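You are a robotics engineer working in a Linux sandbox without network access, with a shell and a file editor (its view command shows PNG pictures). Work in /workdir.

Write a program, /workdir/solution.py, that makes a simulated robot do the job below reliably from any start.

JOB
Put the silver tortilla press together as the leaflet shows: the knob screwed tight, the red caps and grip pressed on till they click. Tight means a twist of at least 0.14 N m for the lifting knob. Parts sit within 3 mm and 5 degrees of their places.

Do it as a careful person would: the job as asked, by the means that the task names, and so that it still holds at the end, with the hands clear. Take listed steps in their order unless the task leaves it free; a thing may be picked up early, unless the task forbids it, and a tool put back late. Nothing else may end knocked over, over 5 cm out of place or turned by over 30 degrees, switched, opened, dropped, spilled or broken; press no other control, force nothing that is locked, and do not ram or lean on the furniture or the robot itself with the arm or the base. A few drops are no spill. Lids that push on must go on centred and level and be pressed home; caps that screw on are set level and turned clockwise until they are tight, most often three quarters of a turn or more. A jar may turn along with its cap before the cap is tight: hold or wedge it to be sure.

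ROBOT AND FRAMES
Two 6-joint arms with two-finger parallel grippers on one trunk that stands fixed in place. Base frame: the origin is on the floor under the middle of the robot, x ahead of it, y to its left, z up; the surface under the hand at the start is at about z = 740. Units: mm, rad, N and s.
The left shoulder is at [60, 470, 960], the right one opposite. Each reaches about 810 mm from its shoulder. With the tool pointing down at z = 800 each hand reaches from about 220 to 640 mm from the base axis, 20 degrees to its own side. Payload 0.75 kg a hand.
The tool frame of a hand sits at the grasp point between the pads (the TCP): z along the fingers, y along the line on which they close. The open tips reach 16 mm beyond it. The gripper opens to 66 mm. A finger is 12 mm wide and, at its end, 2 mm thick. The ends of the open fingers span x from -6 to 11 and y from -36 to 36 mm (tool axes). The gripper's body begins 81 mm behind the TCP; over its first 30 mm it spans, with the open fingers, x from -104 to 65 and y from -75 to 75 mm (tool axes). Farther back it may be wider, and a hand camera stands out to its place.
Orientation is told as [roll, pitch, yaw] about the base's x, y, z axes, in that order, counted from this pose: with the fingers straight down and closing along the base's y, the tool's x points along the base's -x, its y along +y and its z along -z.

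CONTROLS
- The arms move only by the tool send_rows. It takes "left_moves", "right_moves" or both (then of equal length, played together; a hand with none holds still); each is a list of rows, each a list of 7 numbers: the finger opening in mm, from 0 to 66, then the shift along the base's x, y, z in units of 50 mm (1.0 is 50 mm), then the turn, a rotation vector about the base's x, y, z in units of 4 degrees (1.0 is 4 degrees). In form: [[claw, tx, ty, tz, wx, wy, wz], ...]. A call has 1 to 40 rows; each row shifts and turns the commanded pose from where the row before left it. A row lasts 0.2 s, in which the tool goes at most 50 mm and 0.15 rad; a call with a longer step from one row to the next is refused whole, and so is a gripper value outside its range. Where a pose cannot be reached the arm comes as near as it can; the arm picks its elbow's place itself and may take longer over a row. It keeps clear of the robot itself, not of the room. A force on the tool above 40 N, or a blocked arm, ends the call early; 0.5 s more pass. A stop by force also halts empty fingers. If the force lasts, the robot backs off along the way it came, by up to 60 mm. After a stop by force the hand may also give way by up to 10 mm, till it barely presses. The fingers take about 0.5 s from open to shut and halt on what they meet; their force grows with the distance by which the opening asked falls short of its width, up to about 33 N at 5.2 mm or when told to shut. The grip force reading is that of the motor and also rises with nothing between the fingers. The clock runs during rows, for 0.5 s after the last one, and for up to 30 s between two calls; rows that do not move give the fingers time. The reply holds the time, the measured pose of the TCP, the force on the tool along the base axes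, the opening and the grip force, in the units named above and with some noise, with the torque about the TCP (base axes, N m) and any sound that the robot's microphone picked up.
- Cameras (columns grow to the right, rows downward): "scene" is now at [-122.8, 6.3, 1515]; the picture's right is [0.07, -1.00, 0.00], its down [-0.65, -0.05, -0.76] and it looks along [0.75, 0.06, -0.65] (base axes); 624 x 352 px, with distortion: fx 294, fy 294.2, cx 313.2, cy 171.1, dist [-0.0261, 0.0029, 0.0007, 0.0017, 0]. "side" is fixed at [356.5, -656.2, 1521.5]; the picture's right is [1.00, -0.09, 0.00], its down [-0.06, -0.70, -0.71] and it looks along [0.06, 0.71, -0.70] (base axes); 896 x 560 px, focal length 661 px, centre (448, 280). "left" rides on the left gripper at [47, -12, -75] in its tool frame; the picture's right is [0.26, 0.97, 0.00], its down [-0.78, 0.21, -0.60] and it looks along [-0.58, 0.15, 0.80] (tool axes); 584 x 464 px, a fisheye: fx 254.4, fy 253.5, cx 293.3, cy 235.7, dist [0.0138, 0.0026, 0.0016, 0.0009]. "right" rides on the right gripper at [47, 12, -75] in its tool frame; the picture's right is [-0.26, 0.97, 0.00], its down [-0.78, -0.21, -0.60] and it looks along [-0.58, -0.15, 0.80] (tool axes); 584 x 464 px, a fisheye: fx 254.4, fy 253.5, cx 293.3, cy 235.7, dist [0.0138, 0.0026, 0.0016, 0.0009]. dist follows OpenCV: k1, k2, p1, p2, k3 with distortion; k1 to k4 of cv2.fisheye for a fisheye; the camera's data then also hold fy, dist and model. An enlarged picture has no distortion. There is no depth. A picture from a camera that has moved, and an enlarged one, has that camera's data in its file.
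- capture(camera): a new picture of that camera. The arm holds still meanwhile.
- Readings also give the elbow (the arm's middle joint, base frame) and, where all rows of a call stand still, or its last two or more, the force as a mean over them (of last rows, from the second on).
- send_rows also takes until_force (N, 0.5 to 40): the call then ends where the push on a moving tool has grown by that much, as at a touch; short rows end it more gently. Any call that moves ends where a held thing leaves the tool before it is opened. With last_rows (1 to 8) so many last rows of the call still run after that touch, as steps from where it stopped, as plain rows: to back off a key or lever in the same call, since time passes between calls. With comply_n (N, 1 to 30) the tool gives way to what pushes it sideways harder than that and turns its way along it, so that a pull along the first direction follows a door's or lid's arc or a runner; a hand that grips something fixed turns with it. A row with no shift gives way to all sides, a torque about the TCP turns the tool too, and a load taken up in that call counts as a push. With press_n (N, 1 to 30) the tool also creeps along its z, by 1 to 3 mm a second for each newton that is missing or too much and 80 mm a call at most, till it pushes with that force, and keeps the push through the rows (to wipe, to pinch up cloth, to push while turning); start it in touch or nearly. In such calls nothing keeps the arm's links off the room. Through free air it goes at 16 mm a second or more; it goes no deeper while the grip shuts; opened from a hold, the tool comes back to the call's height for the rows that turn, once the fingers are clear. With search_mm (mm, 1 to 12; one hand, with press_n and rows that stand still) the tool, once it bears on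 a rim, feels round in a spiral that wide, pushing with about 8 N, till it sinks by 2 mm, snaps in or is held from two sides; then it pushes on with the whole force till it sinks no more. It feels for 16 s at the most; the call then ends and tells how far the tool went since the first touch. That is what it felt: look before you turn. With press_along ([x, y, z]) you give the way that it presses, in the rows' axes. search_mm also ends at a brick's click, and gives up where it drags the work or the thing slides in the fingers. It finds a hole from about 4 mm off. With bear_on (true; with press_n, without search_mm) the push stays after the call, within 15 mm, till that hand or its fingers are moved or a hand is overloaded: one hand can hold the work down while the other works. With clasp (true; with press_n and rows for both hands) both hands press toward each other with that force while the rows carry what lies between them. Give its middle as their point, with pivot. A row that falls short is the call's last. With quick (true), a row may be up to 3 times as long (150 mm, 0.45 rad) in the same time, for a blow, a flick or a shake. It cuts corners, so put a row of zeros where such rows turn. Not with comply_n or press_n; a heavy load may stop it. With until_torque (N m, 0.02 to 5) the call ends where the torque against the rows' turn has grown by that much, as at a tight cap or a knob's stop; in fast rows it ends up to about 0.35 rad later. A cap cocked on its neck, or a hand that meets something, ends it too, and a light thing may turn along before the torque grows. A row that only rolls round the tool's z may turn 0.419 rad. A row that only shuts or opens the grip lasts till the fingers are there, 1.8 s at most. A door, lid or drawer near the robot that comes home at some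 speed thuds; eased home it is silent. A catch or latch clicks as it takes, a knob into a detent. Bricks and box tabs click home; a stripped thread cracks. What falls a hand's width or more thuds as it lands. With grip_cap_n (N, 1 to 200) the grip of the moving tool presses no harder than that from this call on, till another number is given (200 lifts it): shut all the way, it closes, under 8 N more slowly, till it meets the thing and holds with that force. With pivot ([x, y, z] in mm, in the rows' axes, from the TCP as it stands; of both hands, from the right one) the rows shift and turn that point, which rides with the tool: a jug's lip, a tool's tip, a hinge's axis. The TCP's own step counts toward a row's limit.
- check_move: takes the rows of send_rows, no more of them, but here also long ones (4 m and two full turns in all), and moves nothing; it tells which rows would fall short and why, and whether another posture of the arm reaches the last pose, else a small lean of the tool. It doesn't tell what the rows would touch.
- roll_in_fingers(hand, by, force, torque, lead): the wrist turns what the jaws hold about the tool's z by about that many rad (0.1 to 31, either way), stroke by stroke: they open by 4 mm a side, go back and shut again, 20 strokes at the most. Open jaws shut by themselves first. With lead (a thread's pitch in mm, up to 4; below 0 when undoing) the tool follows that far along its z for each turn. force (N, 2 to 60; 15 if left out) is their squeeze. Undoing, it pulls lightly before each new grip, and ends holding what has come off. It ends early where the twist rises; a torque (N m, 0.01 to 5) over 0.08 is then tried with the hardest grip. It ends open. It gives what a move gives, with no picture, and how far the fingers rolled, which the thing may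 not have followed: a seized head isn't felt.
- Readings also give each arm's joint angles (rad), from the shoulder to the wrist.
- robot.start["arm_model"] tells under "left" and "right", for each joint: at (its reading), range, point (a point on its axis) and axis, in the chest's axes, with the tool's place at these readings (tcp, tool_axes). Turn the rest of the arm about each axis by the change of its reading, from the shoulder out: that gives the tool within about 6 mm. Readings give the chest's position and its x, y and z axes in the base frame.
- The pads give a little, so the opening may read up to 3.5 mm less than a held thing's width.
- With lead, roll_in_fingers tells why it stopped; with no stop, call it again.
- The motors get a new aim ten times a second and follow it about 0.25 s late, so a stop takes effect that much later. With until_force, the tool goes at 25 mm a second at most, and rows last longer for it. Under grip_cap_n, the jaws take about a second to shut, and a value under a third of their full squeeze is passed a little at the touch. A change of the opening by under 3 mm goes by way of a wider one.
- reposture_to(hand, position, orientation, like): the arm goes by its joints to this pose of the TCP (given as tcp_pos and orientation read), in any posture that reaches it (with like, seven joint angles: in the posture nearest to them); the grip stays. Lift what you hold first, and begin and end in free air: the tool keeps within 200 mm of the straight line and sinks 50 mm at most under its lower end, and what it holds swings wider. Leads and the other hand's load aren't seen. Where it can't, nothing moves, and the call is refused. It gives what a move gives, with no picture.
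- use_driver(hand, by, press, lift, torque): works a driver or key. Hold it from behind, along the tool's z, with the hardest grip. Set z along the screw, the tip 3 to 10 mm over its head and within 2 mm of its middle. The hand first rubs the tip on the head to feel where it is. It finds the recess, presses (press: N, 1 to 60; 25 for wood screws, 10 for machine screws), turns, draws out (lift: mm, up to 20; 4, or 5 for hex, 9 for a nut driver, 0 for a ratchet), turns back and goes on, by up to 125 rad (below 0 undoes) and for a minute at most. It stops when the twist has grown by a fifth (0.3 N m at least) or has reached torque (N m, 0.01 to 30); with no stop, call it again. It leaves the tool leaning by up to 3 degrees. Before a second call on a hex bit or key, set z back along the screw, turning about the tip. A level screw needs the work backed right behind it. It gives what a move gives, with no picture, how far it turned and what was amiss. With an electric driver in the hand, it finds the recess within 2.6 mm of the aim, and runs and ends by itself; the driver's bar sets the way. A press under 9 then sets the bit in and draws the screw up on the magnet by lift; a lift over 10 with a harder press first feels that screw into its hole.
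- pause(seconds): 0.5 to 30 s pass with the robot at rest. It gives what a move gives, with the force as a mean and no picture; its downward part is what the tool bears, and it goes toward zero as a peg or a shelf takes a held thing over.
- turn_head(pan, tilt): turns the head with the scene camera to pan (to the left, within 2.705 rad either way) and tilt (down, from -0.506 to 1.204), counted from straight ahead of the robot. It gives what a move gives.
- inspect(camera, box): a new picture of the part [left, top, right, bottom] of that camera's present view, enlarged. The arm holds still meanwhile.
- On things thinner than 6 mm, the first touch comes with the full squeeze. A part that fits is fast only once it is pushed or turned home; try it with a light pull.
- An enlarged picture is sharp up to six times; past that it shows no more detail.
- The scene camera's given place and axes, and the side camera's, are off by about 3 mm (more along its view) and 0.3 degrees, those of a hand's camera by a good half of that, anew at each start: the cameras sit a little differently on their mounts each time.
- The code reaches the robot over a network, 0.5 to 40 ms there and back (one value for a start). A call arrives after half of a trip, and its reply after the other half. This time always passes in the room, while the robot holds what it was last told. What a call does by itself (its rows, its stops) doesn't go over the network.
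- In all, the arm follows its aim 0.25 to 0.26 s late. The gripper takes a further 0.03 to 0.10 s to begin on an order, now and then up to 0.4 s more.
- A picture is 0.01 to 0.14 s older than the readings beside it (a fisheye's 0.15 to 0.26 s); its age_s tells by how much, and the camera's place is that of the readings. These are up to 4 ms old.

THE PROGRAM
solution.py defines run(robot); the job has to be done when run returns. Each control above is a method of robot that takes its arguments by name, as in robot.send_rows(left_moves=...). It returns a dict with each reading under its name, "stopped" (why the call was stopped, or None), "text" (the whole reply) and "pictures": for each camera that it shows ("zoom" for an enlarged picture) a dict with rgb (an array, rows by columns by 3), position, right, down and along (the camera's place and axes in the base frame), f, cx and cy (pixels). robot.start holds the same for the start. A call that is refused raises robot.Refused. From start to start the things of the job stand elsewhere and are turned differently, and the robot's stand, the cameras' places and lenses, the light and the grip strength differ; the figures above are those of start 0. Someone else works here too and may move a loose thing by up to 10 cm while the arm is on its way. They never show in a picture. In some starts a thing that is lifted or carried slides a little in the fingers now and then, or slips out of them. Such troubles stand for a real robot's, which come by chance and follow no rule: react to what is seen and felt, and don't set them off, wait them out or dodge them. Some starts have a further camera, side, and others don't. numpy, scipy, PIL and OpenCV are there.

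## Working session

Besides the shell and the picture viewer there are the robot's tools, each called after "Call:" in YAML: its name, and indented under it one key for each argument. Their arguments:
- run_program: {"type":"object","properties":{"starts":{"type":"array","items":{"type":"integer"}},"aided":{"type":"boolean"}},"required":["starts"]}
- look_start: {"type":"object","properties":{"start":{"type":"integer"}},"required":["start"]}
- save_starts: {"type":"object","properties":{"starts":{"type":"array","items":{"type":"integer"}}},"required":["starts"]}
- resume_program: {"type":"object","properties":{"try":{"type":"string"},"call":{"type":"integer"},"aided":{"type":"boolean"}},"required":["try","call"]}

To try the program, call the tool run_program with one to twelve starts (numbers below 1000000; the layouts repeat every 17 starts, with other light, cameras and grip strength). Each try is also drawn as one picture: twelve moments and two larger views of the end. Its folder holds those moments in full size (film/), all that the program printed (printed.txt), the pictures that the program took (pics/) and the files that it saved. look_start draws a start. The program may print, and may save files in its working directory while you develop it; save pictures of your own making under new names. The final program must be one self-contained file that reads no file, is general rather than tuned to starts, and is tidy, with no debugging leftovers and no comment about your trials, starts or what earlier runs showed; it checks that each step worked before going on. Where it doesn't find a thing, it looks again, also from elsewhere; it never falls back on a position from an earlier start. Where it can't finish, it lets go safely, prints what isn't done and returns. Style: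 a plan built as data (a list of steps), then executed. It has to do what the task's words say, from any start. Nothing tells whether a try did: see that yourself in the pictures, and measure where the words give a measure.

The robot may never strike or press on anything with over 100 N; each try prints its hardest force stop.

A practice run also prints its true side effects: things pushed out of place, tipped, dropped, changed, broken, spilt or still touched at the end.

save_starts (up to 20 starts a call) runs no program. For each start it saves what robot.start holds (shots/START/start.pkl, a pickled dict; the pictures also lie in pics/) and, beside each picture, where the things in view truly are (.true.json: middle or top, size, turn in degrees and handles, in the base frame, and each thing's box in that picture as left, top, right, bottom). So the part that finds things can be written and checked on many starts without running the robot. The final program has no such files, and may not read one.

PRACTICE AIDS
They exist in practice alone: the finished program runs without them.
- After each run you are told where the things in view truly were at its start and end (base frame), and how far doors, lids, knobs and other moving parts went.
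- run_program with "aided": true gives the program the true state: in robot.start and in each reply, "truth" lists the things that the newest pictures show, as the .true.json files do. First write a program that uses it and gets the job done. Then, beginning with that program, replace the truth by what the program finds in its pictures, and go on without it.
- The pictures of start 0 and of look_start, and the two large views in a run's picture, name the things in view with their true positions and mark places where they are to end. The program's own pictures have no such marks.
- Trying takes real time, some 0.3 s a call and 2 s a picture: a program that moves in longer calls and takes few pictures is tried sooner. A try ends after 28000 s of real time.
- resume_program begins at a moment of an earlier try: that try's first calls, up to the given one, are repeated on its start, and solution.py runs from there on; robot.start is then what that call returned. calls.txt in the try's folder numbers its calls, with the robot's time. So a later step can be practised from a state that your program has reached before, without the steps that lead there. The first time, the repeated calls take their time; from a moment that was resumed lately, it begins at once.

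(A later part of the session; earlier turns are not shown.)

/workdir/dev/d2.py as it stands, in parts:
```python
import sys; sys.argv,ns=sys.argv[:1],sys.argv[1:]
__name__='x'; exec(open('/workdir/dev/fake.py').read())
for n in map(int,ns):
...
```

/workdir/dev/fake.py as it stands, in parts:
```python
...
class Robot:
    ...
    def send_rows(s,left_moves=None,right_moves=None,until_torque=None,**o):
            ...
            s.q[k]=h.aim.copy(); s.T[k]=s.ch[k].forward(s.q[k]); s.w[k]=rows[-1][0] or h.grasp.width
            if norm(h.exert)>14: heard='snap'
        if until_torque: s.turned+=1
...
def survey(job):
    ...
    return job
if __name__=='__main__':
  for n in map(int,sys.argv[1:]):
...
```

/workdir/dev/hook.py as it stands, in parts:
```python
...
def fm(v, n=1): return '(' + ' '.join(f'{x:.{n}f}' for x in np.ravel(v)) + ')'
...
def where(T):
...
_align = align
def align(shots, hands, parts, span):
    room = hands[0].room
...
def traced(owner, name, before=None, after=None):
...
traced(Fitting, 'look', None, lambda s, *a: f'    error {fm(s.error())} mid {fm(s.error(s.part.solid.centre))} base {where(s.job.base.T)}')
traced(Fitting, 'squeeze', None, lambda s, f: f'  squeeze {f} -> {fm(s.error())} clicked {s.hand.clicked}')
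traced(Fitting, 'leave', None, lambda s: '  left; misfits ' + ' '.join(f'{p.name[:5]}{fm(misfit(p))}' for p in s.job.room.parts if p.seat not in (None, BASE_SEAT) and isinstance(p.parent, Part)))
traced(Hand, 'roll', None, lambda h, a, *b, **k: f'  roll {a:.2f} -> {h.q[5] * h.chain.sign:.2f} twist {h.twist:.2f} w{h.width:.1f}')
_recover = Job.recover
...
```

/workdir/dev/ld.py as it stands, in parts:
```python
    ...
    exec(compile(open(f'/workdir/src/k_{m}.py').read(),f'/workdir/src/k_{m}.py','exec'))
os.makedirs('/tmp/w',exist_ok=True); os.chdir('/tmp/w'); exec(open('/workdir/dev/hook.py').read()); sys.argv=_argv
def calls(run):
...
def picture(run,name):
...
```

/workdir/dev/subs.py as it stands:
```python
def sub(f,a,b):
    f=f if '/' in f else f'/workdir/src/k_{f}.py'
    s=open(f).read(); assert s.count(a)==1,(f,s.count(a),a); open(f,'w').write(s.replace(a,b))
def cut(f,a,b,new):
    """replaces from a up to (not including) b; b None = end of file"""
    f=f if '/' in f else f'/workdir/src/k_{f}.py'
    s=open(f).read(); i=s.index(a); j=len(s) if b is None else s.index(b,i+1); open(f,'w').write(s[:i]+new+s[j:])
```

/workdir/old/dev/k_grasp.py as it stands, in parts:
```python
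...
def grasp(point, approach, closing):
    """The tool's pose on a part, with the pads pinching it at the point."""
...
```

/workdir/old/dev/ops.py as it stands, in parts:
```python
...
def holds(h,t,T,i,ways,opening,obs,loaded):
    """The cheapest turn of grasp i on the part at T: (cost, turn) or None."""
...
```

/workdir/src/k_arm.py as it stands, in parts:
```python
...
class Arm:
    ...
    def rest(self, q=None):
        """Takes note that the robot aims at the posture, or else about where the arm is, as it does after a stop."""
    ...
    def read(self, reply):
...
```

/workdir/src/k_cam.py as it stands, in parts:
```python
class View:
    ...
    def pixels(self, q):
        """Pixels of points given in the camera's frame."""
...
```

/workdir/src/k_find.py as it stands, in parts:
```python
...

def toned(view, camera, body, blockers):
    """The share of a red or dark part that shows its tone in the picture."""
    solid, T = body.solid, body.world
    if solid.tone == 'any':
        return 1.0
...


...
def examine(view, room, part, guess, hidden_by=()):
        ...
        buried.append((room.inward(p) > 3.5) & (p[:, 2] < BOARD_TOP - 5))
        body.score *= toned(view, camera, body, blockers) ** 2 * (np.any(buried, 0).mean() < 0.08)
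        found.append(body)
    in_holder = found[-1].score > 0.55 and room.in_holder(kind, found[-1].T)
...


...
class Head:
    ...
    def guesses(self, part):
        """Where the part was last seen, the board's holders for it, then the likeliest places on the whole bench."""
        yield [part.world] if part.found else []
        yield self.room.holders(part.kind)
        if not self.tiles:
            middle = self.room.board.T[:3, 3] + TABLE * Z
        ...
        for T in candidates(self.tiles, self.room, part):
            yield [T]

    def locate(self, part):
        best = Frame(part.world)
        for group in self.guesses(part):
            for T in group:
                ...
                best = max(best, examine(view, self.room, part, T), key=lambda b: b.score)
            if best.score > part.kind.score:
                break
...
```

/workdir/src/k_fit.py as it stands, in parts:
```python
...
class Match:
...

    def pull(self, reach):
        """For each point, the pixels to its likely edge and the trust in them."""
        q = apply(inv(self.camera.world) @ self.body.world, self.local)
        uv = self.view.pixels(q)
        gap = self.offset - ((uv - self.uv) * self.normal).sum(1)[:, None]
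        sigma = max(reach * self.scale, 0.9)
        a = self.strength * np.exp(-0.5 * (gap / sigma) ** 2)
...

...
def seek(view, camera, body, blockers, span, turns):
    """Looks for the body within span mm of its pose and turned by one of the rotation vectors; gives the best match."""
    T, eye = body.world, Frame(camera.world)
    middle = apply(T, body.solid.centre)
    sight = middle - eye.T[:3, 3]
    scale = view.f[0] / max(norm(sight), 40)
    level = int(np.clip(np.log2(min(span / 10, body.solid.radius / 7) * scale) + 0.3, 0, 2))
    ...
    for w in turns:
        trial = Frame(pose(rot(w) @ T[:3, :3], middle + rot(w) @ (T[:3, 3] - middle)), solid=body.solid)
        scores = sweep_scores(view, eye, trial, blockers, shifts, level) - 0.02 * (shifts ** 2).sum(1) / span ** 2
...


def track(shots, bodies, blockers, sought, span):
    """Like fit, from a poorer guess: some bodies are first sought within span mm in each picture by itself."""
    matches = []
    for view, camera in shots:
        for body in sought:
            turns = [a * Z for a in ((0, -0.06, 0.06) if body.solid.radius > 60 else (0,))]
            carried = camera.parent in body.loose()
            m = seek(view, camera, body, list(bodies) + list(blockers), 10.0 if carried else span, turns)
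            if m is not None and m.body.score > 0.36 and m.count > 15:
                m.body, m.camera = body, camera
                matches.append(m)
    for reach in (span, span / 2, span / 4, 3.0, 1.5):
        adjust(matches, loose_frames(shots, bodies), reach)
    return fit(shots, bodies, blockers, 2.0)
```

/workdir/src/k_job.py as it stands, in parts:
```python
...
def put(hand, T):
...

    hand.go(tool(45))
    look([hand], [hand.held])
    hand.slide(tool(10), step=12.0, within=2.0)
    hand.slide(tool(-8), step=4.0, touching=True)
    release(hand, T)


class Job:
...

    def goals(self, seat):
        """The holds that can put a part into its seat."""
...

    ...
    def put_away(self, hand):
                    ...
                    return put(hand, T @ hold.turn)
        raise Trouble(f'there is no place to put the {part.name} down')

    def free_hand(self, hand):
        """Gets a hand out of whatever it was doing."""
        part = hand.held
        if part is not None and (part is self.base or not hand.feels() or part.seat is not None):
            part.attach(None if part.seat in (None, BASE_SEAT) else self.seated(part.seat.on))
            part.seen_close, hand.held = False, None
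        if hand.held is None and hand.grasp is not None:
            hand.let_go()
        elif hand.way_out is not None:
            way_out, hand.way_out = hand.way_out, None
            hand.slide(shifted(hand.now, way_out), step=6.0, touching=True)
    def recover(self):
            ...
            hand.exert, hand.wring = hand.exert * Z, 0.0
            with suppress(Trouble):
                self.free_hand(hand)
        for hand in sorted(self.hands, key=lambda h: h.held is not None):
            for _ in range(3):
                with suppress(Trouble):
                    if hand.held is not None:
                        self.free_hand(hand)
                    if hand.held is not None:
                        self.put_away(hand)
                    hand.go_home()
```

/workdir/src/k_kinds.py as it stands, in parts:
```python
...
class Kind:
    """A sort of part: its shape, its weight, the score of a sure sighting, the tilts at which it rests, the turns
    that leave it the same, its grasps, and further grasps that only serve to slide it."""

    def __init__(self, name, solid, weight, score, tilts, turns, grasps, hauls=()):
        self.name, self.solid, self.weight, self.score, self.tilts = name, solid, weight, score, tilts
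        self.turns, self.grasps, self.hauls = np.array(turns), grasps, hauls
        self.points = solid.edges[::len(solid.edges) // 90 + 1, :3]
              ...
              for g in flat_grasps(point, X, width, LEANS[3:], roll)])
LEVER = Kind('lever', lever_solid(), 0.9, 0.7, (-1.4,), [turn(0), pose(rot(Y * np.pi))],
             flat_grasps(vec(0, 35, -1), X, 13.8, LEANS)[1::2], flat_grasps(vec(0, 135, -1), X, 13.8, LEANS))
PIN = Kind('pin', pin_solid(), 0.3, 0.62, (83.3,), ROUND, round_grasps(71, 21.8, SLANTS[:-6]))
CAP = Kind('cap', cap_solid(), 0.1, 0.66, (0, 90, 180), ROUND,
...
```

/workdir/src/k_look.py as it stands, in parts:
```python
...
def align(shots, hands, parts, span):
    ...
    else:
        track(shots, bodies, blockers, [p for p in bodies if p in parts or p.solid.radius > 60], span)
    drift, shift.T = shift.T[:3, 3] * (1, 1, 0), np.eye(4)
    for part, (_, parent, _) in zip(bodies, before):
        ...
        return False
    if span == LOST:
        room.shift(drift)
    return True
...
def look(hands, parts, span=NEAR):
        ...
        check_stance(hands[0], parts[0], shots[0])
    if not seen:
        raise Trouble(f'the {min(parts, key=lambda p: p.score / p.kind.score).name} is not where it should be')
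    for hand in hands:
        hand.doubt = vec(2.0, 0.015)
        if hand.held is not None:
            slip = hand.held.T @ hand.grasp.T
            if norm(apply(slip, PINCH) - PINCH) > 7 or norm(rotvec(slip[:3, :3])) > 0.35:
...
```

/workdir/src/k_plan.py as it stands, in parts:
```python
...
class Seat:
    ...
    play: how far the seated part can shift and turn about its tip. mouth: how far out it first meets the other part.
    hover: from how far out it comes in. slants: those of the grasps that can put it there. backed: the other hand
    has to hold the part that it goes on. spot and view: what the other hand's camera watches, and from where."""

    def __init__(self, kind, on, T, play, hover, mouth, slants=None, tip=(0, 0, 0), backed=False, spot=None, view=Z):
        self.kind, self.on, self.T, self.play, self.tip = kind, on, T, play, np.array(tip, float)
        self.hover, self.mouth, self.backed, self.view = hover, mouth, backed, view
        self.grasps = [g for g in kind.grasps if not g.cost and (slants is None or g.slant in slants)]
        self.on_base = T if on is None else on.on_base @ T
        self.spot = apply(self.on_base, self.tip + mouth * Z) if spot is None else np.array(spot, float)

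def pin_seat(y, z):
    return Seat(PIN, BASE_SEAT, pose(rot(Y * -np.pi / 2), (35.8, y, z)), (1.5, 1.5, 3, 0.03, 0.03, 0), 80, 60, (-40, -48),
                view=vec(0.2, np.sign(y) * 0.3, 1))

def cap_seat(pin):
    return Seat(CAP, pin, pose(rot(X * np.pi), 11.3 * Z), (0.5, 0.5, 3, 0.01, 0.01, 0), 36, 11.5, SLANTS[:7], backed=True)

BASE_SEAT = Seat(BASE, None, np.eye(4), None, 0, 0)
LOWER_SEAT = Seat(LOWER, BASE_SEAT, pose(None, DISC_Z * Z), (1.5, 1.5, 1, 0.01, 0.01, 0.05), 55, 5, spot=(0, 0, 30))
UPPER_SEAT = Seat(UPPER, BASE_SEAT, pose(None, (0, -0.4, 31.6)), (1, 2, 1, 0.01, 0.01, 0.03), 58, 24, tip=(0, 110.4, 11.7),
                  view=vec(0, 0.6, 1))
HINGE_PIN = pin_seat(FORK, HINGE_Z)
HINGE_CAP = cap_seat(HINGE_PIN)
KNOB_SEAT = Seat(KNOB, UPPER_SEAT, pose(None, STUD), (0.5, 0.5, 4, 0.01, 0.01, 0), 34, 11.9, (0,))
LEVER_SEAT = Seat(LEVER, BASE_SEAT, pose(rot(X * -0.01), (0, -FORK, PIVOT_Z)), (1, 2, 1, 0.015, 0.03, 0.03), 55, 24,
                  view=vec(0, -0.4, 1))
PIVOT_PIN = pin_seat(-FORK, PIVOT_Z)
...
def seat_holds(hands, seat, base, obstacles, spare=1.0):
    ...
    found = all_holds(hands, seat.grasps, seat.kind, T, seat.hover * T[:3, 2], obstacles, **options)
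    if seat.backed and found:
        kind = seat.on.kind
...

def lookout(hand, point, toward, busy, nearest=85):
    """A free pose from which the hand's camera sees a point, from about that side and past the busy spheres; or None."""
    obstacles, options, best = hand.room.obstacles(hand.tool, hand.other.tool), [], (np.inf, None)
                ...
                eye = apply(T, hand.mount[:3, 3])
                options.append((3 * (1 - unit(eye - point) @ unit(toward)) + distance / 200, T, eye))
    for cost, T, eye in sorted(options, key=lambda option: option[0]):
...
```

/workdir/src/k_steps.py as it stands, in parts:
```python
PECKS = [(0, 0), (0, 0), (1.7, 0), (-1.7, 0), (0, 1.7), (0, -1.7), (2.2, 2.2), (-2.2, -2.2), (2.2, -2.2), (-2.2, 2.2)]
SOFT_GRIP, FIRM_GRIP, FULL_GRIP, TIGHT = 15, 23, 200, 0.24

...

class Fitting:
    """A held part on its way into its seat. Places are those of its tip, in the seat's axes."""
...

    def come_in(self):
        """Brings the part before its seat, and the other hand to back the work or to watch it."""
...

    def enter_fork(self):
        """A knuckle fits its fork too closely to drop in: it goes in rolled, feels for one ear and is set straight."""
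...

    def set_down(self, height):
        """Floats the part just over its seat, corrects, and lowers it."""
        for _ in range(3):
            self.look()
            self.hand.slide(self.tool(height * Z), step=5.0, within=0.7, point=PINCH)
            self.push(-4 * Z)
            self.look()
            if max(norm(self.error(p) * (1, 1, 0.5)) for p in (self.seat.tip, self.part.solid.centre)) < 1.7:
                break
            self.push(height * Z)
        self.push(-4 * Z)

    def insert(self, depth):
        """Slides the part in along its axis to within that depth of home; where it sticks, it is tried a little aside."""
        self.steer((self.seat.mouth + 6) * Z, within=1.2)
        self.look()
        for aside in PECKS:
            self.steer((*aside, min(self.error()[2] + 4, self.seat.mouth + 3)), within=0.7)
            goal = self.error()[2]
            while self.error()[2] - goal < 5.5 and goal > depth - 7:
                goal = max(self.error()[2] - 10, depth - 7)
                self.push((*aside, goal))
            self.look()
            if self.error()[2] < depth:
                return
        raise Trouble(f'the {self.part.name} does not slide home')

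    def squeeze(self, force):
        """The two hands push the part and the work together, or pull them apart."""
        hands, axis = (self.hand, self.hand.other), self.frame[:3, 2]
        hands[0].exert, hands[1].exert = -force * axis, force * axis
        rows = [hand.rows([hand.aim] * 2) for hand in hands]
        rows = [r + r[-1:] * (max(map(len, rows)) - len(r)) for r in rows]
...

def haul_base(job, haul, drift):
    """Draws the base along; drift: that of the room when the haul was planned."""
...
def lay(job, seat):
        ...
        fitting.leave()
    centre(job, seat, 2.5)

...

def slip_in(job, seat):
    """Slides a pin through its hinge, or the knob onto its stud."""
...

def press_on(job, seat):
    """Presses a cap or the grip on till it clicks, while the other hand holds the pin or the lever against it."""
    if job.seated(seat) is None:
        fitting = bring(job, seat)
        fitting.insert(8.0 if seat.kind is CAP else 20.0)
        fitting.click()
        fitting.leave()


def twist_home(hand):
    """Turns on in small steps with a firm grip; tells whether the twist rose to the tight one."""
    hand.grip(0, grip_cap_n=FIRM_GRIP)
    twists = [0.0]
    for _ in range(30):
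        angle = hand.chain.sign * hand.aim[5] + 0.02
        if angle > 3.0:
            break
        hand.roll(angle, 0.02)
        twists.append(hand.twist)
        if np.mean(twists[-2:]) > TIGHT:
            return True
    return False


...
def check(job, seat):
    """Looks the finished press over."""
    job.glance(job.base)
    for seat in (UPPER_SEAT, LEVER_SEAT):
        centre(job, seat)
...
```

```bash
cd /workdir; cat > /tmp/e1.py <<'E'
exec(open('/workdir/dev/subs.py').read())
# ---- fit
sub('fit','''    def pull(self, reach):
        """For each point, the pixels to its likely edge and the trust in them."""
        q = apply(inv(self.camera.world) @ self.body.world, self.local)
        uv = self.view.pixels(q)
        gap = self.offset - ((uv - self.uv) * self.normal).sum(1)[:, None]
''','''    def gaps(self):
        """The points in the camera, their pixels, and how far from each the picture's edges lie."""
        q = apply(inv(self.camera.world) @ self.body.world, self.local)
        uv = self.view.pixels(q)
        return q, uv, self.offset - ((uv - self.uv) * self.normal).sum(1)[:, None]

    def pull(self, reach):
        """For each point, the pixels to its likely edge and the trust in them."""
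        q, uv, gap = self.gaps()
''')
sub('fit','''    """Looks for the body within span mm of its pose and turned by one of the rotation vectors; gives the best match."""
    T, eye = body.world, Frame(camera.world)
    middle = apply(T, body.solid.centre)
    sight = middle - eye.T[:3, 3]
''','''    """Looks for the body within span mm of its pose and turned about its parent by one of the rotation vectors."""
    T, eye, pivot = body.world, Frame(camera.world), body.parent.world[:3, 3]
    sight = apply(T, body.solid.centre) - eye.T[:3, 3]
''')
sub('fit','middle + rot(w) @ (T[:3, 3] - middle))','pivot + rot(w) @ (T[:3, 3] - pivot))')
cut('fit','def track(',None,'''def track(shots, bodies, blockers, sought, span):
    """Like fit, from a poorer guess: some bodies, each with its turns, are first sought in each picture by itself."""
    matches = []
    for view, camera in shots:
        for body, turns in sought.items():
            carried = camera.parent in body.loose()
            m = seek(view, camera, body, list(bodies) + list(blockers), 12.0 if carried else span, turns)
            if m is not None and m.body.score > 0.36 and m.count > 15:
                m.strength *= np.abs(m.gaps()[2]) < 1.8
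                m.body, m.camera = body, camera
                matches.append(m)
    for reach in (span, span / 2, span / 4, 3.0, 1.5):
        adjust(matches, loose_frames(shots, bodies), reach)
    return fit(shots, bodies, blockers, 2.0)
''')
# ---- look
sub('look','''def align(shots''','''def swings(part, held):
    """The turns with which a part is sought: it may have swivelled between the fingers, or on what it stands on."""
    step = 7 / part.solid.radius
    count, axis = (int(0.42 / step), part.parent.world[:3, 1]) if held else (int(step < 0.2), Z)
    return [k * step * axis for k in range(-count, count + 1)]


def align(shots''')
sub('look','''        track(shots, bodies, blockers, [p for p in bodies if p in parts or p.solid.radius > 60], span)
''','''        sought = {p: swings(p, any(h.held is p for h in both)) for p in bodies if p in parts or p.solid.radius > 60}
        track(shots, bodies, blockers, sought, span)
''')
sub('look','''    if span == LOST:
        room.shift(drift)''','''    if span == LOST and any(p.root.parent is None for p in parts):
        room.shift(drift)''')
cut('look','    if not seen:',None,'''    if not seen:
        raise Unseen(f'the {min(parts, key=lambda p: p.score / p.kind.score).name} is not where it should be')
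    for hand in hands:
        if parts != [hand.held]:
            hand.doubt = vec(2.0, 0.015)
''')
# ---- kinds
sub('kinds','''    that leave it the same, its grasps, and further grasps that only serve to slide it."""

    def __init__(self, name, solid, weight, score, tilts, turns, grasps, hauls=()):
''','''    that leave it the same, its grasps, further grasps that only serve to slide it, and the piece of it that has a tone."""

    def __init__(self, name, solid, weight, score, tilts, turns, grasps, hauls=(), patch=None):
''')
sub('kinds','self.turns, self.grasps, self.hauls = np.array(turns), grasps, hauls','self.turns, self.grasps, self.hauls, self.patch = np.array(turns), grasps, hauls, patch or solid')
sub('kinds',"lever_solid(), 0.9, 0.7,","lever_solid(), 0.9, 0.62,")
sub('kinds',"0.3, 0.62, (83.3,), ROUND, round_grasps(71, 21.8, SLANTS[:-6]))","0.3, 0.54, (83.3,), ROUND, round_grasps(71, 21.8, SLANTS[:-6]),\n           patch=Solid(1.6, 'dark').rod((0, 0, 0), Z, (60, 80), 10.9).done())")
# ---- find
sub('find','''def toned(view, camera, body, blockers):
    """The share of a red or dark part that shows its tone in the picture."""
    solid, T = body.solid, body.world
''','''def toned(view, camera, solid, T, blockers):
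    """The share of a red or dark piece at T that shows its tone in the picture."""
''')
sub('find','''        body.score *= toned(view, camera, body, blockers) ** 2 * (np.any(buried, 0).mean() < 0.08)
''','''        shown = body.count / (visible_edges(view, camera, body, [])[3].sum() + 1)
        body.score *= toned(view, camera, kind.patch, body.T, blockers) ** 2 * (np.any(buried, 0).mean() < 0.08)
        body.score *= 1.0 if kind is BASE else min(1.0, shown / 0.45)
''')
sub('find','''        """Where the part was last seen, the board's holders for it, then the likeliest places on the whole bench."""
        yield [part.world] if part.found else []
        yield self.room.holders(part.kind)
''','''        """Where the part was last seen, the board's holders for it, then the likeliest places on the whole bench;
        each with the share of a sure score that settles it."""
        yield [part.world] if part.found else [], 0.8
        yield self.room.holders(part.kind), 1.0
''')
sub('find','            yield [T]\n','            yield [T], 1.0\n')
sub('find','for group in self.guesses(part):','for group, enough in self.guesses(part):')
sub('find','if best.score > part.kind.score:','if best.score > enough * part.kind.score:')
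# ---- plan
sub('plan','''80, 60, (-40, -48),
                view=vec(0.2, np.sign(y) * 0.3, 1))''','''80, 60, (-48, -60, -75),
                views=[vec(-0.2, k, 0.9) for k in (1, -1)])''')
sub('plan','''spot and view: what the other hand's camera watches, and from where."""''','''spot and views: what the other hand's camera watches, and from where."""''')
sub('plan','spot=None, view=Z):','spot=None, views=(Z,)):')
sub('plan','self.hover, self.mouth, self.backed, self.view = hover, mouth, backed, view','self.hover, self.mouth, self.backed, self.views = hover, mouth, backed, np.array(views)')
sub('plan','(1.5, 1.5, 1, 0.01, 0.01, 0.05), 55, 5','(1.5, 1.5, 0.4, 0.004, 0.004, 0.05), 55, 5')
sub('plan','''(1, 2, 1, 0.01, 0.01, 0.03), 58, 24, tip=(0, 110.4, 11.7),
                  view=vec(0, 0.6, 1))''','''(1, 1.4, 0.6, 0.005, 0.005, 0.03), 58, 24,
                  tip=(0, 110.4, 11.7), views=[vec(k * 0.4, 0.4, 1) for k in (1, -1)])''')
sub('plan','view=vec(0, -0.4, 1))','views=[vec(k * 0.7, -0.1, 1) for k in (1, -1)])')
sub('plan','''def lookout(hand, point, toward, busy, nearest=85):
    """A free pose from which the hand's camera sees a point, from about that side and past the busy spheres; or None."""''','''def lookout(hand, point, sides, busy, nearest=85):
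    """A free pose from which the hand's camera sees a point, from one of the sides and past the busy spheres; or None."""''')
sub('plan','(1 - unit(eye - point) @ unit(toward))','(1 - (unit(sides) @ unit(eye - point)).max())')
sub('plan','''        self.spot = apply''','''        self.spot = apply''')
# ---- job
sub('job','''    hand.go(tool(45))
    look([hand], [hand.held])
''','''    hand.go(tool(45))
    with suppress(Unseen):
        look([hand], [hand.held])
''')
sub('job','''        raise Trouble(f'there is no place to put the {part.name} down')
''','''        raise Trouble(f'there is no place to put the {part.name} down')

    def lower(self, hand):
        """Lowers a held part straight down till it or the hand meets something, and lets it go."""
        body, obstacles, part = hand.body(), self.obstacles(), hand.held
        drop = next(d for d in range(0, 600, 3) if gap_to(body - (0, 0, d, 0), obstacles) < -3)
        with suppress(Trouble):
            hand.slide(shifted(hand.now, -drop * Z), step=6.0, touching=True)
        part.attach(None)
        part.seen_close = False
        hand.let_go()
''')
sub('job','''            part.attach(None if part.seat in (None, BASE_SEAT) else self.seated(part.seat.on))
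''','''            part.attach(None) if part.seat in (None, BASE_SEAT) else part.attach(self.seated(part.seat.on), part.seat.T)
''')
sub('job','''            for _ in range(3):
                with suppress(Trouble):
                    if hand.held is not None:
                        self.free_hand(hand)
                    if hand.held is not None:
                        self.put_away(hand)
                    hand.go_home()
''','''            for rid in (self.put_away, self.put_away, self.put_away, self.lower, self.lower):
                with suppress(Trouble, self.robot.Refused):
                    if hand.grasp is not None:
                        self.free_hand(hand)
                    if hand.held is not None:
                        rid(hand)
                    hand.go_home()
''')
sub('job','''            with suppress(Trouble):
                self.free_hand(hand)
''','''            with suppress(Trouble, self.robot.Refused):
                self.free_hand(hand)
''')
sub('job','''    def goals(self, seat):''','''    def look_over(self):
        """Has both hands look at the press, each from its own side."""
        self.go_home()
        eyes, spot = [], apply(self.base.T, 40 * Z)
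        for hand in self.hands:
            T = lookout(hand, spot, Z - 0.7 * hand.chain.sign * Y, hand.other.body(), 130)
            if T is not None:
                hand.go(T, 10.0)
                eyes.append(hand)
        if not eyes:
            raise Trouble('no hand can look at the press')
        look(eyes, [self.base], LOST)

    def goals(self, seat):''')
# ---- steps
cut('steps','PECKS =','SOFT_GRIP','''PECKS = [0 * Z, 0 * Z] + [r * turn(a)[:3, 0] for r, first in ((2.6, 0), (4.6, 0), (3.6, 45)) for a in first + vec(0, 180, 90, 270)]
''')
cut('steps','    def come_in(self):','    def enter_fork','''    def watch(self, sides, spot, busy, nearest):
        """Has the other hand's camera watch a spot of the base, from one of the sides."""
        other, T = self.hand.other, self.job.base.world
        sides = sides @ T[:3, :3].T - 0.25 * other.chain.sign * Y
        place = lookout(other, apply(T, spot), sides, np.vstack([self.hold.spheres, *busy]), nearest)
        if place is not None:
            other.go(place, 10.0)
            self.eyes.append(other)

    def back_up(self):
        """Has the other hand hold what the part goes on."""
        take(self.hand.other, self.on, self.hold.helper)
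        self.eyes.append(self.hand.other)

    def come_in(self):
        """Brings the part before its seat, and the other hand to back the work or to watch it."""
        seat = self.seat
        self.hand.go(self.tool(seat.hover * Z))
        if seat.backed:
            self.back_up()
        elif seat is LOWER_SEAT:
            self.watch(seat.views, seat.spot, [], 170)
        elif seat is not KNOB_SEAT:
            sweep = [as_spheres(self.part.points(self.tool(d * Z) @ self.part.T), 1.0) for d in (0, seat.hover)]
            self.watch(seat.views, seat.spot, sweep, 85)
        self.look(LOST)
        slip = self.part.T @ self.hold.grasp.T
        if norm(apply(slip, PINCH) - PINCH) > 8 or norm(rotvec(slip[:3, :3])) > 0.35:
            raise Trouble(f'the {self.part.name} has slid too far in the fingers')

''')
cut('steps','    def set_down(self','    def squeeze(','''    def set_down(self, height):
        """Floats the part just over its seat, corrects, and lowers it."""
        for _ in range(3):
            self.look()
            self.hand.slide(self.tool(height * Z), step=5.0, within=0.7, point=PINCH)
            self.push(-3 * Z)
            self.look()
            if max(norm(self.error(p) * (1, 1, 0.4)) for p in (self.seat.tip, self.part.solid.centre)) < 1.7:
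                return
            self.push(height * Z)
        self.push(-3 * Z)

    def insert(self, depth):
        """Slides the part in along its axis to within that depth of home; where it sticks, it is tried a little aside."""
        self.steer((self.seat.mouth + 6) * Z, within=1.2)
        self.look()
        pecks, line, deepest = list(PECKS), 0 * Z, self.seat.mouth
        while pecks:
            aside, goal = line + pecks.pop(0), min(self.error()[2] + 4, self.seat.mouth + 3)
            self.steer(aside + goal * Z, within=0.7)
            goal = self.error()[2]
            while self.error()[2] - goal < 5.5 and goal > depth - 7:
                goal = max(self.error()[2] - 10, depth - 7)
                self.push(aside * min(1, max(goal, 0) / (deepest - 8)) + goal * Z if deepest > 30 else aside + goal * Z)
            self.look()
            if self.error()[2] < depth:
                return
            if self.error()[2] < deepest - 3.5:
                pecks, line, deepest = list(PECKS), self.error() * (0.8, 0.8, 0), self.error()[2]
        raise Trouble(f'the {self.part.name} does not slide home')

''')
cut('steps','    def squeeze(','def haul_base','''    def squeeze(self, force, from_here=False):
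        """The two hands push the part and the work together."""
        hands, axis = (self.hand, self.hand.other), self.frame[:3, 2]
        hands[0].exert, hands[1].exert = -force * axis, force * axis
        rows = [hand.rows([hand.q + hand.trim if from_here else hand.aim] * 3) for hand in hands]
        rows = [r + [r[0][:1] + [0] * 6] * (max(map(len, rows)) - len(r)) for r in rows]
        reply = self.job.robot.send_rows(**{hand.side + '_moves': r for hand, r in zip(hands, rows)})
        for hand in hands:
            hand.read(reply)
            if reply['stopped']:
                hand.rest()
        return not reply['stopped']

    def click(self):
        """Presses harder and harder till the part clicks and a little beyond, then eases off without any pull on it."""
        room, self.part.seat = self.job.room, self.seat
        for force in range(3, 31, 3):
            clicked = room.latched
            if not self.squeeze(force) or clicked and force >= 15:
                break
        self.squeeze(3, from_here=True)
        self.look()
        room.latched = self.error()[2] < (3.5 if room.latched else 1.0)
        for hand in self.eyes:
            hand.claw = hand.grasp.width + 14
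        self.squeeze(1)

    def leave(self):
        """Lets the part go in its seat and looks at it."""
        self.part.attach(self.on, inv(self.on.world) @ self.part.world @ inv(self.hold.turn))
        self.part.seat = self.seat
        for hand in self.eyes:
            if hand.grasp is not None:
                hand.let_go()
        look(self.eyes, [self.job.base], FAR)


def bring(job, seat):
    fitting = Fitting(job, seat, job.fetch(seat))
    fitting.come_in()
    return fitting


def regrasp(job, seat, holds):
    """Takes hold again of a part in its seat."""
    part, hold = job.seated(seat), cheapest(holds.values())
    if hold is None:
        raise Trouble(f'no hand can take hold of the {part.name} in its place')
    hold.hand.other.go_home()
    take(hold.hand, part, hold)
    own(hold.hand, part, hold)
    part.seat = seat
    return Fitting(job, seat, hold)


''')
cut('steps','    centre(job, seat, 2.5)','def slip_in','''    shift, turned = misfit(job.seated(seat))
    if shift > 2.3 or turned > 3:
        centre(job, seat, 2.0)


def centre(job, seat, within=1.6, again=True):
    """Shifts a seated plate or lever within its play till it lies in the middle of its place."""
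    part = job.seated(seat)
    for allowed in (within, within + 0.3, within + 0.6, 2.8):
        if again:
            job.look_over()
        shift, turned = misfit(part)
        if shift < allowed and turned < 3.5:
            return
        if allowed == 2.8:
            break
        grasps, again = part.kind.hauls if part.kind is LEVER else part.kind.grasps, True
        fitting = regrasp(job, seat, all_holds(job.hands, grasps, part.kind, part.world, 8 * Z, job.obstacles(),
                                               play=15.0, roll=0.3, reach=LAY_REACH + 15, spare=0.4))
        fitting.hand.exert = part.kind.weight * Z
        fitting.watch(LOWER_SEAT.views, LOWER_SEAT.spot, [], 150)
        fitting.look(LOST)
        fitting.set_down(7.0 if seat is LOWER_SEAT else 2.0)
        fitting.leave()
    raise Trouble(f'the {part.name} does not lie true')


''')
cut('steps','def press_on','def twist_home','''def press_on(job, seat):
    """Presses a cap or the grip on till it clicks, while the other hand holds the pin or the lever against it."""
    part, room = job.seated(seat), job.room
    if part is not None and part.fast:
        return
    if part is None:
        fitting = bring(job, seat)
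    else:
        fitting = regrasp(job, seat, job.goals(seat))
        fitting.back_up()
        fitting.look(LOST)
    room.latched = False
    if part is None:
        fitting.insert(8.0 if seat.kind is CAP else 20.0)
    fitting.click()
    with suppress(Unseen):
        fitting.leave()
    fitting.part.fast = room.latched
    if not room.latched:
        raise Trouble(f'the {fitting.part.name} has not clicked home')


''')
cut('steps','    job.glance(job.base)\n    for seat','\n\nPLAN','''    centre(job, UPPER_SEAT, 2.0)
    centre(job, LEVER_SEAT, 1.5, again=False)
''')
sub('/workdir/dev/hook.py',"lambda s, f: f'  squeeze {f} -> {fm(s.error())} clicked {s.hand.clicked}'","lambda s, f, **k: f'  squeeze {f} -> {fm(s.error())} {s.job.room.latched}'")
sub('/workdir/dev/hook.py',"traced(Hand, 'roll'","traced(Job, 'look_over', None, lambda j: '  over; misfits ' + ' '.join(f'{p.name[:5]}{fm(misfit(p))}' for p in j.room.parts if p.seat not in (None, BASE_SEAT)))\ntraced(Hand, 'roll'")
E
python3 /tmp/e1.py && grep -n "lookout(" src/*.py
```

```text
src/k_job.py:114:        T = lookout(hand, spot, Z, hand.other.spheres(hand.other.home), 200)
src/k_job.py:132:        T = lookout(hand, part.middle, Z, hand.other.body(), 50 + 0.7 * part.solid.radius)
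src/k_job.py:143:            T = lookout(hand, spot, Z - 0.7 * hand.chain.sign * Y, hand.other.body(), 130)
src/k_plan.py:242:def lookout(hand, point, sides, busy, nearest=85):
src/k_steps.py:50:        place = lookout(other, apply(T, spot), sides, np.vstack([self.hold.spheres, *busy]), nearest)
```

```bash
cd /workdir; cat > /tmp/e2.py <<'E'
exec(open('/workdir/dev/subs.py').read())
sub('steps',"self.push(aside * min(1, max(goal, 0) / (deepest - 8)) + goal * Z if deepest > 30 else aside + goal * Z)","self.push(aside * np.clip(goal / (0.8 * deepest), 0, 1) + goal * Z)")
sub('steps','''    shift, turned = misfit(job.seated(seat))
    if shift > 2.3 or turned > 3:
        centre(job, seat, 2.0)
''','''        if lies_true(fitting.part, 2.3):
            return
    centre(job, seat, 2.0)
''')
sub('steps','''        shift, turned = misfit(part)
        if shift < allowed and turned < 3.5:
            return
''','''        if lies_true(part, allowed):
            return
''')
sub('steps','''class Fitting:''','''def lies_true(part, within):
    shift, turned = misfit(part)
    return shift < within and turned < 3.5


class Fitting:''')
sub('plan','80, 60, (-48, -60, -75),','80, 60, {-48: 2, -60: 0, -75: 0},')
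sub('plan','36, 11.5, SLANTS[:7], backed=True)','36, 11.5, dict.fromkeys(SLANTS[:7], 0),\n                backed=True)')
sub('plan','34, 11.9, (0,))','34, 11.9, {0: 0})')
sub('plan',"self.grasps = [g for g in kind.grasps if not g.cost and (slants is None or g.slant in slants)]","self.grasps = {g: slants[g.slant] if slants else 0 for g in kind.grasps if not g.cost and (not slants or g.slant in slants)}")
sub('plan',"slants: those of the grasps that can put it there. backed: the other hand\n    has to hold the part that it goes on. spot","slants: those of the grasps that can put it there, each with a cost.\n    backed: the other hand has to hold the part that it goes on. spot")
sub('plan','''    if seat.backed and found:''','''    for hold in found.values():
        hold.cost += seat.grasps[hold.grasp]
    if seat.backed and found:''')
sub('/workdir/dev/fake.py',"if norm(h.exert)>14: heard='snap'","if norm(h.exert)>8 and left_moves and right_moves: heard='snap'")
E
python3 /tmp/e2.py; (python3 dev/fake.py 0 3 4 6 7 9 > /tmp/f1.txt 2>&1 &) ; python3 dev/fake.py 8 10 11 12 5 13 > /tmp/f2.txt 2>&1; sleep 20; cut -c1-1500 /tmp/f2.txt;  grep -o -E '^== [0-9]+: cpu [0-9]+ sim [0-9]+|!!!.*' /tmp/f1.txt
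```

```text
== 8: cpu 82 sim 187 looks 24  | L grip(335,106,3 t91) s-60 c1.2 ->(336,-195,120 t90) | L cap(376,19,-10) s0 c0.3 ->(438,479,0) | L base(501,254,88) s15 c0.3 | L base(529,205,139) s-58 c8.0 | L base(395,77,90) s30 c0.3 | L base(410,77,90) s30 c0.4 | L base(395,77,90) s30 c0.3 | L base(410,77,90) s30 c0.4 | L base(395,77,90) s30 c0.3
 !!! the base cannot be brought to where both hands reach it @ bring_near:238
== 10: cpu 14 sim 51 looks 10  | L knob(470,22,8) s-20 c0.4 ->(305,136,-60) | R cap(356,-88,7) s0 c0.3 ->(345,-244,45)
 !!! no hand can pick up the upper plate @ bring_near:234 park:212 picks:188
== 11: cpu 50 sim 600 looks 120  | R grip(363,57,4) s-20 c0.4 ->(248,-238,45) | L knob(423,98,-7) s0 c0.3 ->(348,282,-30) | R cap(423,-80,-5) s0 c0.3 ->(348,-118,45) | R upper(588,-2,93) s-50 c10.2 drag(566,-21,93) | R upper(566,-21,93) s-40 c2.6 drag(449,-74,93) ->(288,22,180) | L upper(288,22,180) s15 c0.3 ->(297,384,-30) | L base(619,197,89) s15 c9.7 | L lower(629,428,90) s15 c0.5 =>c0.6 w | L upper(297,384,-30) s-15 c0.4 =>c0.4 rho479 w | R pin(444,-190,9) s-60 c0.4 =>c0.5 w | L cap(348,-118,45) s40 c0.9 =>c1.8 w | L knob(348,282,-30) s0 c0.3 =>c0.4 | L lever(493,523,180) s0 c0.3 =>c0.4 w | R pin(504,-189,10) s-60 c0.4 =>c1.0 w
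 !!! the cap cannot be grasped the way that its place needs @ press_on:291 bring:166 fetch:245
== 12: cpu 42 sim 632 looks 126  | R knob(411,-167,-3) s0 c0.3 ->(348,-231,45) | R upper(563,-105,-90) s30 c2.1 drag(460,-140,-90) ->(299,-329,30) | R pin(444,-241,-13) s-60 c0.4 ->(253,69,-30 t83) | L pin(253,69,-30 t83) s75 c0.3 ->(426,310,90 t83) | R pin(504,-241,5) s-60 c0.4 ->(253,69,-30 t83) | L pin(253,69,-30 t83) s-75 c0.9 ->(272,169,30 t83) | L base(433,102,-104) s-40 c0.3 | R base(399,32,-57) s50 c16.5 | L lower(610,444,99) s0 c0.4 =>c0.4 w | R upper(299,-329,30) s30 c0.5 =>c1.6 rho495 w | L pin(272,169,30 t83) s-75 c0.4 =>c0.6 w | R cap(701,-299,15) s-40 c1.1 =>c1.4 w | R knob(348,-231,45) s0 c0.3 =>c0.3 | L lever(492,470,179) s0 c0.3 =>c0.3 w | L pin(426,310,90 t83) s-75 c0.4 =>c0.4 w
 !!! no hand can pick up the cap @ press_on:291 bring:166 fetch:238 picks:188
The tortilla press is put together.
== 5: cpu 33 sim 714 looks 154  | R cap(342,-131,10) s0 c0.3 ->(290,-230,45) | R upper(518,-111,-84) s30 c1.7 drag(479,-141,-84) ->(301,-348,30) | R pin(446,-240,9) s-60 c0.4 ->(254,70,-30 t83) | L pin(254,70,-30 t83) s75 c0.3 ->(293,210,30 t83) | R pin(506,-240,9) s-60 c0.4 ->(254,70,-30 t83) | L pin(254,70,-30 t83) s75 c0.3 ->(233,290,30 t83) | L base(602,158,-91) s0 c5.7 | L lower(628,377,90) s-15 c0.5 =>c0.6 w | R upper(301,-348,30) s30 c0.6 =>c1.6 rho494 w | L pin(233,290,30 t83) s-75 c0.4 =>c0.5 w | R cap(290,-230,45) s-40 c0.6 =>c1.4 w | R knob(548,-312,3) s0 c0.3 =>c0.3 | L lever(492,471,-180) s0 c0.3 =>c0.3 w | L pin(293,210,30 t83) s-75 c0.4 =>c0.4 w | R cap(493,-304,10) s-20 c0.5 =>c2.9 w | L grip(328,183,-3 t91) s90 c0.3 =>c1.2 w
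The tortilla press is put together.
== 13: cpu 46 sim 701 looks 141  | L grip(370,70,3) s48 c0.9 ->(351,350,90 t90) | L knob(406,272,-178 t69) s-40 c1.7 ->(451,350,45) | L upper(568,57,-90) s40 c2.4 drag(448,105,-90) ->(300,527,150) | L base(572,271,-90) s58 c0.5 | L base(628,245,-90) s-15 c7.4 | L lower(625,521,93) s15 c0.5 =>c0.6 w | L upper(300,527,150) s15 c0.3 =>c0.4 rho490 w | L pin(450,-77,-13) s-60 c1.8 =>c0.4 w | R cap(445,-153,-9) s48 c1.5 =>c2.7 w | L knob(451,350,45) s0 c0.3 =>c0.3 | L lever(496,627,179) s0 c0.3 =>c0.3 w | L pin(510,-77,-13) s-48 c1.8 =>c2.8 w | R cap(659,-174,-16) s-40 c0.6 =>c1.6 w | L grip(351,350,90 t90) s90 c0.6 =>c0.8 w
== 0: cpu 40 sim 792
== 3: cpu 45 sim 634
!!! the lever does not lie true @ lay:253 centre:274
== 4: cpu 55 sim 738
== 6: cpu 64 sim 717
== 7: cpu 47 sim 726
```

```bash
cd /workdir; grep -A1 '^== 3' /tmp/f1.txt | cut -c1-1500; grep -o -E '^== [0-9]+: cpu [0-9]+ sim [0-9]+|!!!.*' /tmp/f1.txt | tail -1; cat > /tmp/t1.py <<'E'
import sys; sys.argv=['x']
exec(open('/workdir/dev/fake.py').read().replace("__name__=='__main__'","False"))
for n in (8,10,11,12):
    job=Job(Robot(n)); job.survey()
    print(n,'board',where(job.room.board.T),' '.join(p.name[:5]+where(p.world) for p in job.room.parts))
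E
python3 /tmp/t1.py; ls shots/8/pics
```

```text
== 3: cpu 45 sim 634 looks 142  | R cap(416,-180,13) s-40 c0.5 ->(294,145,-75) | R upper(633,-147,-89) s40 c3.1 drag(439,-65,-64) ->(377,-325,60) | L base(620,96,91) s0 c13.8 | L lower(694,337,-89) s-30 c0.9 =>c0.7 w | R upper(377,-325,60) s-30 c0.5 =>c0.4 rho482 w | R pin(514,-285,9) s-60 c0.5 =>c0.5 w | L cap(294,145,-75) s48 c1.1 =>c0.9 w | R knob(490,-229,-8) s0 c0.3 =>c0.3 | L lever(555,431,-179) s0 c0.3 ->(253,18,-60) | R lever(253,18,-60) s0 c0.6 =>c1.2 w | R lever(489,-57,90) s0 c0.3 =>c0.3 w | R lever(489,-56,90) s0 c0.3 =>c0.3 w | R lever(489,-56,90) s0 c0.3 =>c0.3 w
 !!! the lever does not lie true @ lay:253 centre:274
== 7: cpu 47 sim 726
8 board (577,258,-0) base(501,254,88) upper(623,44,177) lower(640,526,90) lever(503,620,180) pin(512,-92,11) pin(452,-92,-3) grip(335,106,3 t91) knob(660,-165,-0) cap(376,19,-10) cap(427,-167,-9)
10 board (565,157,0) base(565,157,-90) upper(621,-135,2) lower(632,487,83) lever(490,515,180) pin(441,-193,7) pin(501,-193,8) grip(368,370,9) knob(470,22,8) cap(356,-88,7) cap(574,-248,3)
11 board (568,162,0) base(619,197,89) upper(588,-2,93) lower(629,428,90) lever(493,523,180) pin(504,-189,10) pin(444,-190,9) grip(363,57,4) knob(423,98,-7) cap(423,-80,-5) cap(572,-262,13 t180)
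12 board (567,110,0) base(433,102,-104) upper(563,-105,-90) lower(610,444,99) lever(492,470,179) pin(444,-241,-13) pin(504,-241,5) grip(371,318,2) knob(411,-167,-3) cap(701,-299,15) cap(752,-263,168 t90)
000_left.json
000_left.png
000_left.true.json
000_right.json
000_right.png
000_right.true.json
000_scene.json
000_scene.png
000_scene.true.json
000_side.json
000_side.png
000_side.true.json
```

```bash
cd /workdir; python3 dev/mont.py 2 800 shots/8/pics/000_side.png shots/10/pics/000_side.png shots/11/pics/000_side.png shots/12/pics/000_side.png 2>&1 | tail -3; ls shots/{10,11,12}/pics | grep side
```

```text
000_side.json
000_side.png
000_side.true.json
000_side.json
000_side.png
000_side.true.json
000_side.json
000_side.png
000_side.true.json
```

View /workdir/pics/a.png

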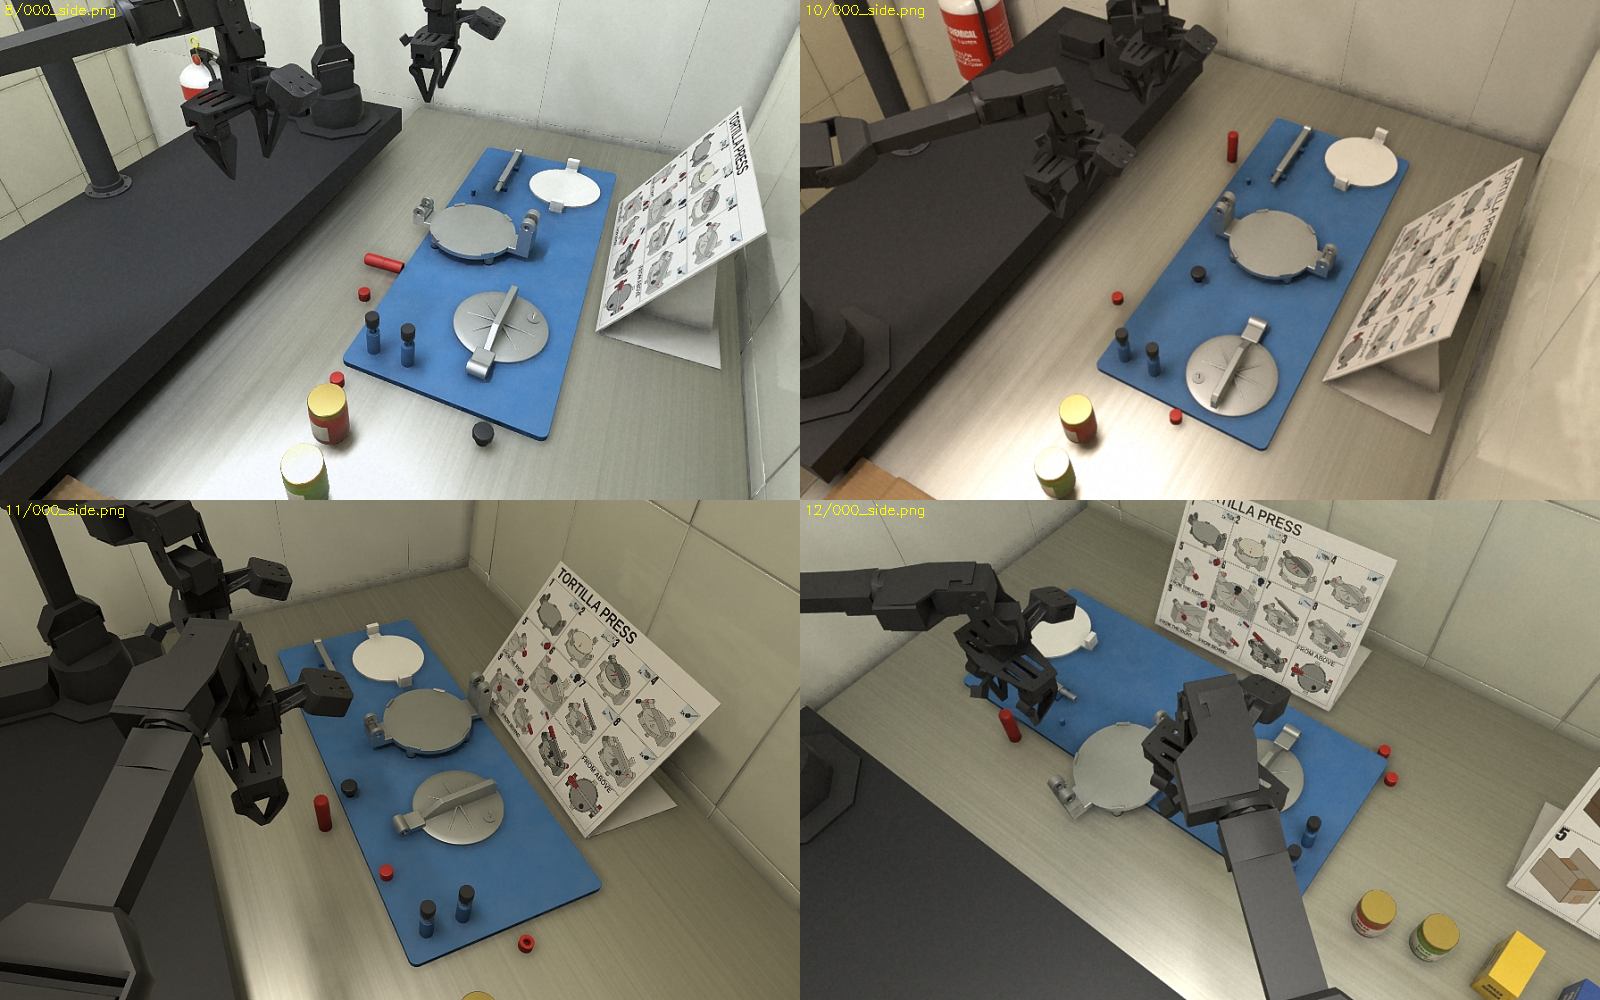

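```bash
cd /workdir; cat > /tmp/t1.py <<'E'
import sys; sys.argv=['x']
exec(open('/workdir/dev/fake.py').read().replace("__name__=='__main__'","False"))
for n in (8,10):
    job=Job(Robot(n)); job.survey(); up=job.upper
    bare=job.obstacles(*job.small([]))
    names=[t.name for t in job.room.fixed+job.room.parts if t not in job.small([])]
    print('==',n)
    for hand in job.hands:
        for i,g in enumerate(UPPER.hauls):
            T=up.world@g.T
            st=hand.chain.stretch(T)
            if st<603:
                q=hand.posture(T,0.5); qb=hand.posture(back(T,50),0.5)
                gaps='' if q is None else ' '.join(f'{nm}:{gap_to(hand.spheres(q,g.width+22),[o]):.0f}' for nm,o in zip(names,bare) if gap_to(hand.spheres(q,g.width+22),[o])<3)
                print(hand.side[0],apply(g.T,PINCH),g.slant,'roll%.2f'%T[2,1],'st%.0f'%st,'q',None if q is None else np.round(q[3:]*10),qb is not None,gaps, bool(best_hold(hand,g,UPPER,up.world,0*Z,bare,roll=0.3,reach=np.inf,spare=0.5)))
E
python3 /tmp/t1.py
```

```text
== 8
l [  0. -45.  27.] 30 roll-0.25 st591 q None True  False
l [  0. -45.  27.] 30 roll0.25 st591 q None True  False
l [  0. -45.  27.] 40 roll-0.25 st584 q None True  False
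l [  0. -45.  27.] 40 roll0.25 st584 q None True  False
l [  0. -45.  27.] 50 roll-0.25 st583 q None True  False
l [  0. -45.  27.] 50 roll0.25 st583 q None True  False
l [  0. -45.  27.] 58 roll-0.25 st586 q None True  False
l [  0. -45.  27.] 58 roll0.25 st585 q None True  False
r [  0. 110.  13.] -58 roll-0.01 st600 q None False  False
r [  0. 110.  13.] -58 roll0.01 st599 q None False  False
r [  0. 110.  13.] -30 roll-0.25 st591 q None True  False
r [  0. 110.  13.] -30 roll0.25 st590 q None True  False
r [  0. 110.  13.] -40 roll-0.25 st580 q None True  False
r [  0. 110.  13.] -40 roll0.25 st580 q None True  False
r [  0. 110.  13.] -50 roll-0.25 st575 q None True  False
r [  0. 110.  13.] -50 roll0.25 st575 q None True  False
r [  0. 110.  13.] -58 roll-0.25 st576 q None True  False
r [  0. 110.  13.] -58 roll0.25 st576 q None True  False
== 10
r [ 0. 12. 27.] 50 roll-0.00 st597 q None False  False
r [ 0. 12. 27.] 50 roll0.00 st597 q None False  False
r [ 0. 12. 27.] 58 roll-0.00 st595 q None False  False
r [ 0. 12. 27.] 58 roll0.00 st595 q None False  False
r [  0. -45.  27.] 30 roll-0.00 st595 q None True  False
r [  0. -45.  27.] 30 roll0.00 st596 q None True  False
r [  0. -45.  27.] 40 roll-0.00 st588 q None True  False
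r [  0. -45.  27.] 40 roll0.00 st588 q None True  False
r [  0. -45.  27.] 50 roll-0.00 st584 q None True  False
r [  0. -45.  27.] 50 roll0.00 st584 q None True  False
r [  0. -45.  27.] 58 roll-0.00 st583 q None True  False
r [  0. -45.  27.] 58 roll0.00 st583 q None True  False
r [ 0. 12. 27.] 30 roll0.24 st573 q [ 5.  9. 16.] True  True
r [ 0. 12. 27.] 30 roll-0.24 st573 q [  5.   9. -15.] True  True
r [ 0. 12. 27.] 40 roll0.24 st567 q [ 8.  9. 14.] True  True
r [ 0. 12. 27.] 40 roll-0.24 st567 q [  8.   9. -18.] True  True
r [ 0. 12. 27.] 50 roll0.24 st566 q [10.  9. 12.] True  True
r [ 0. 12. 27.] 50 roll-0.24 st566 q [ 10.   9. -20.] True upper plate:2 True
r [ 0. 12. 27.] 58 roll0.24 st570 q None True  False
r [ 0. 12. 27.] 58 roll-0.24 st569 q None True  False
r [  0. -45.  27.] 30 roll0.24 st553 q [ 6.  8. 15.] True  True
r [  0. -45.  27.] 30 roll-0.24 st553 q [  6.   8. -17.] True  True
r [  0. -45.  27.] 40 roll0.24 st550 q [ 9.  9. 12.] True  True
r [  0. -45.  27.] 40 roll-0.24 st550 q [  9.   9. -19.] True  True
r [  0. -45.  27.] 50 roll0.24 st552 q [11. 10. 10.] True  True
r [  0. -45.  27.] 50 roll-0.24 st552 q [ 11.  10. -21.] True  True
r [  0. -45.  27.] 58 roll0.24 st557 q [12. 11.  9.] True table:-6 False
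r [  0. -45.  27.] 58 roll-0.24 st557 q [ 12.  11. -22.] True  True
```

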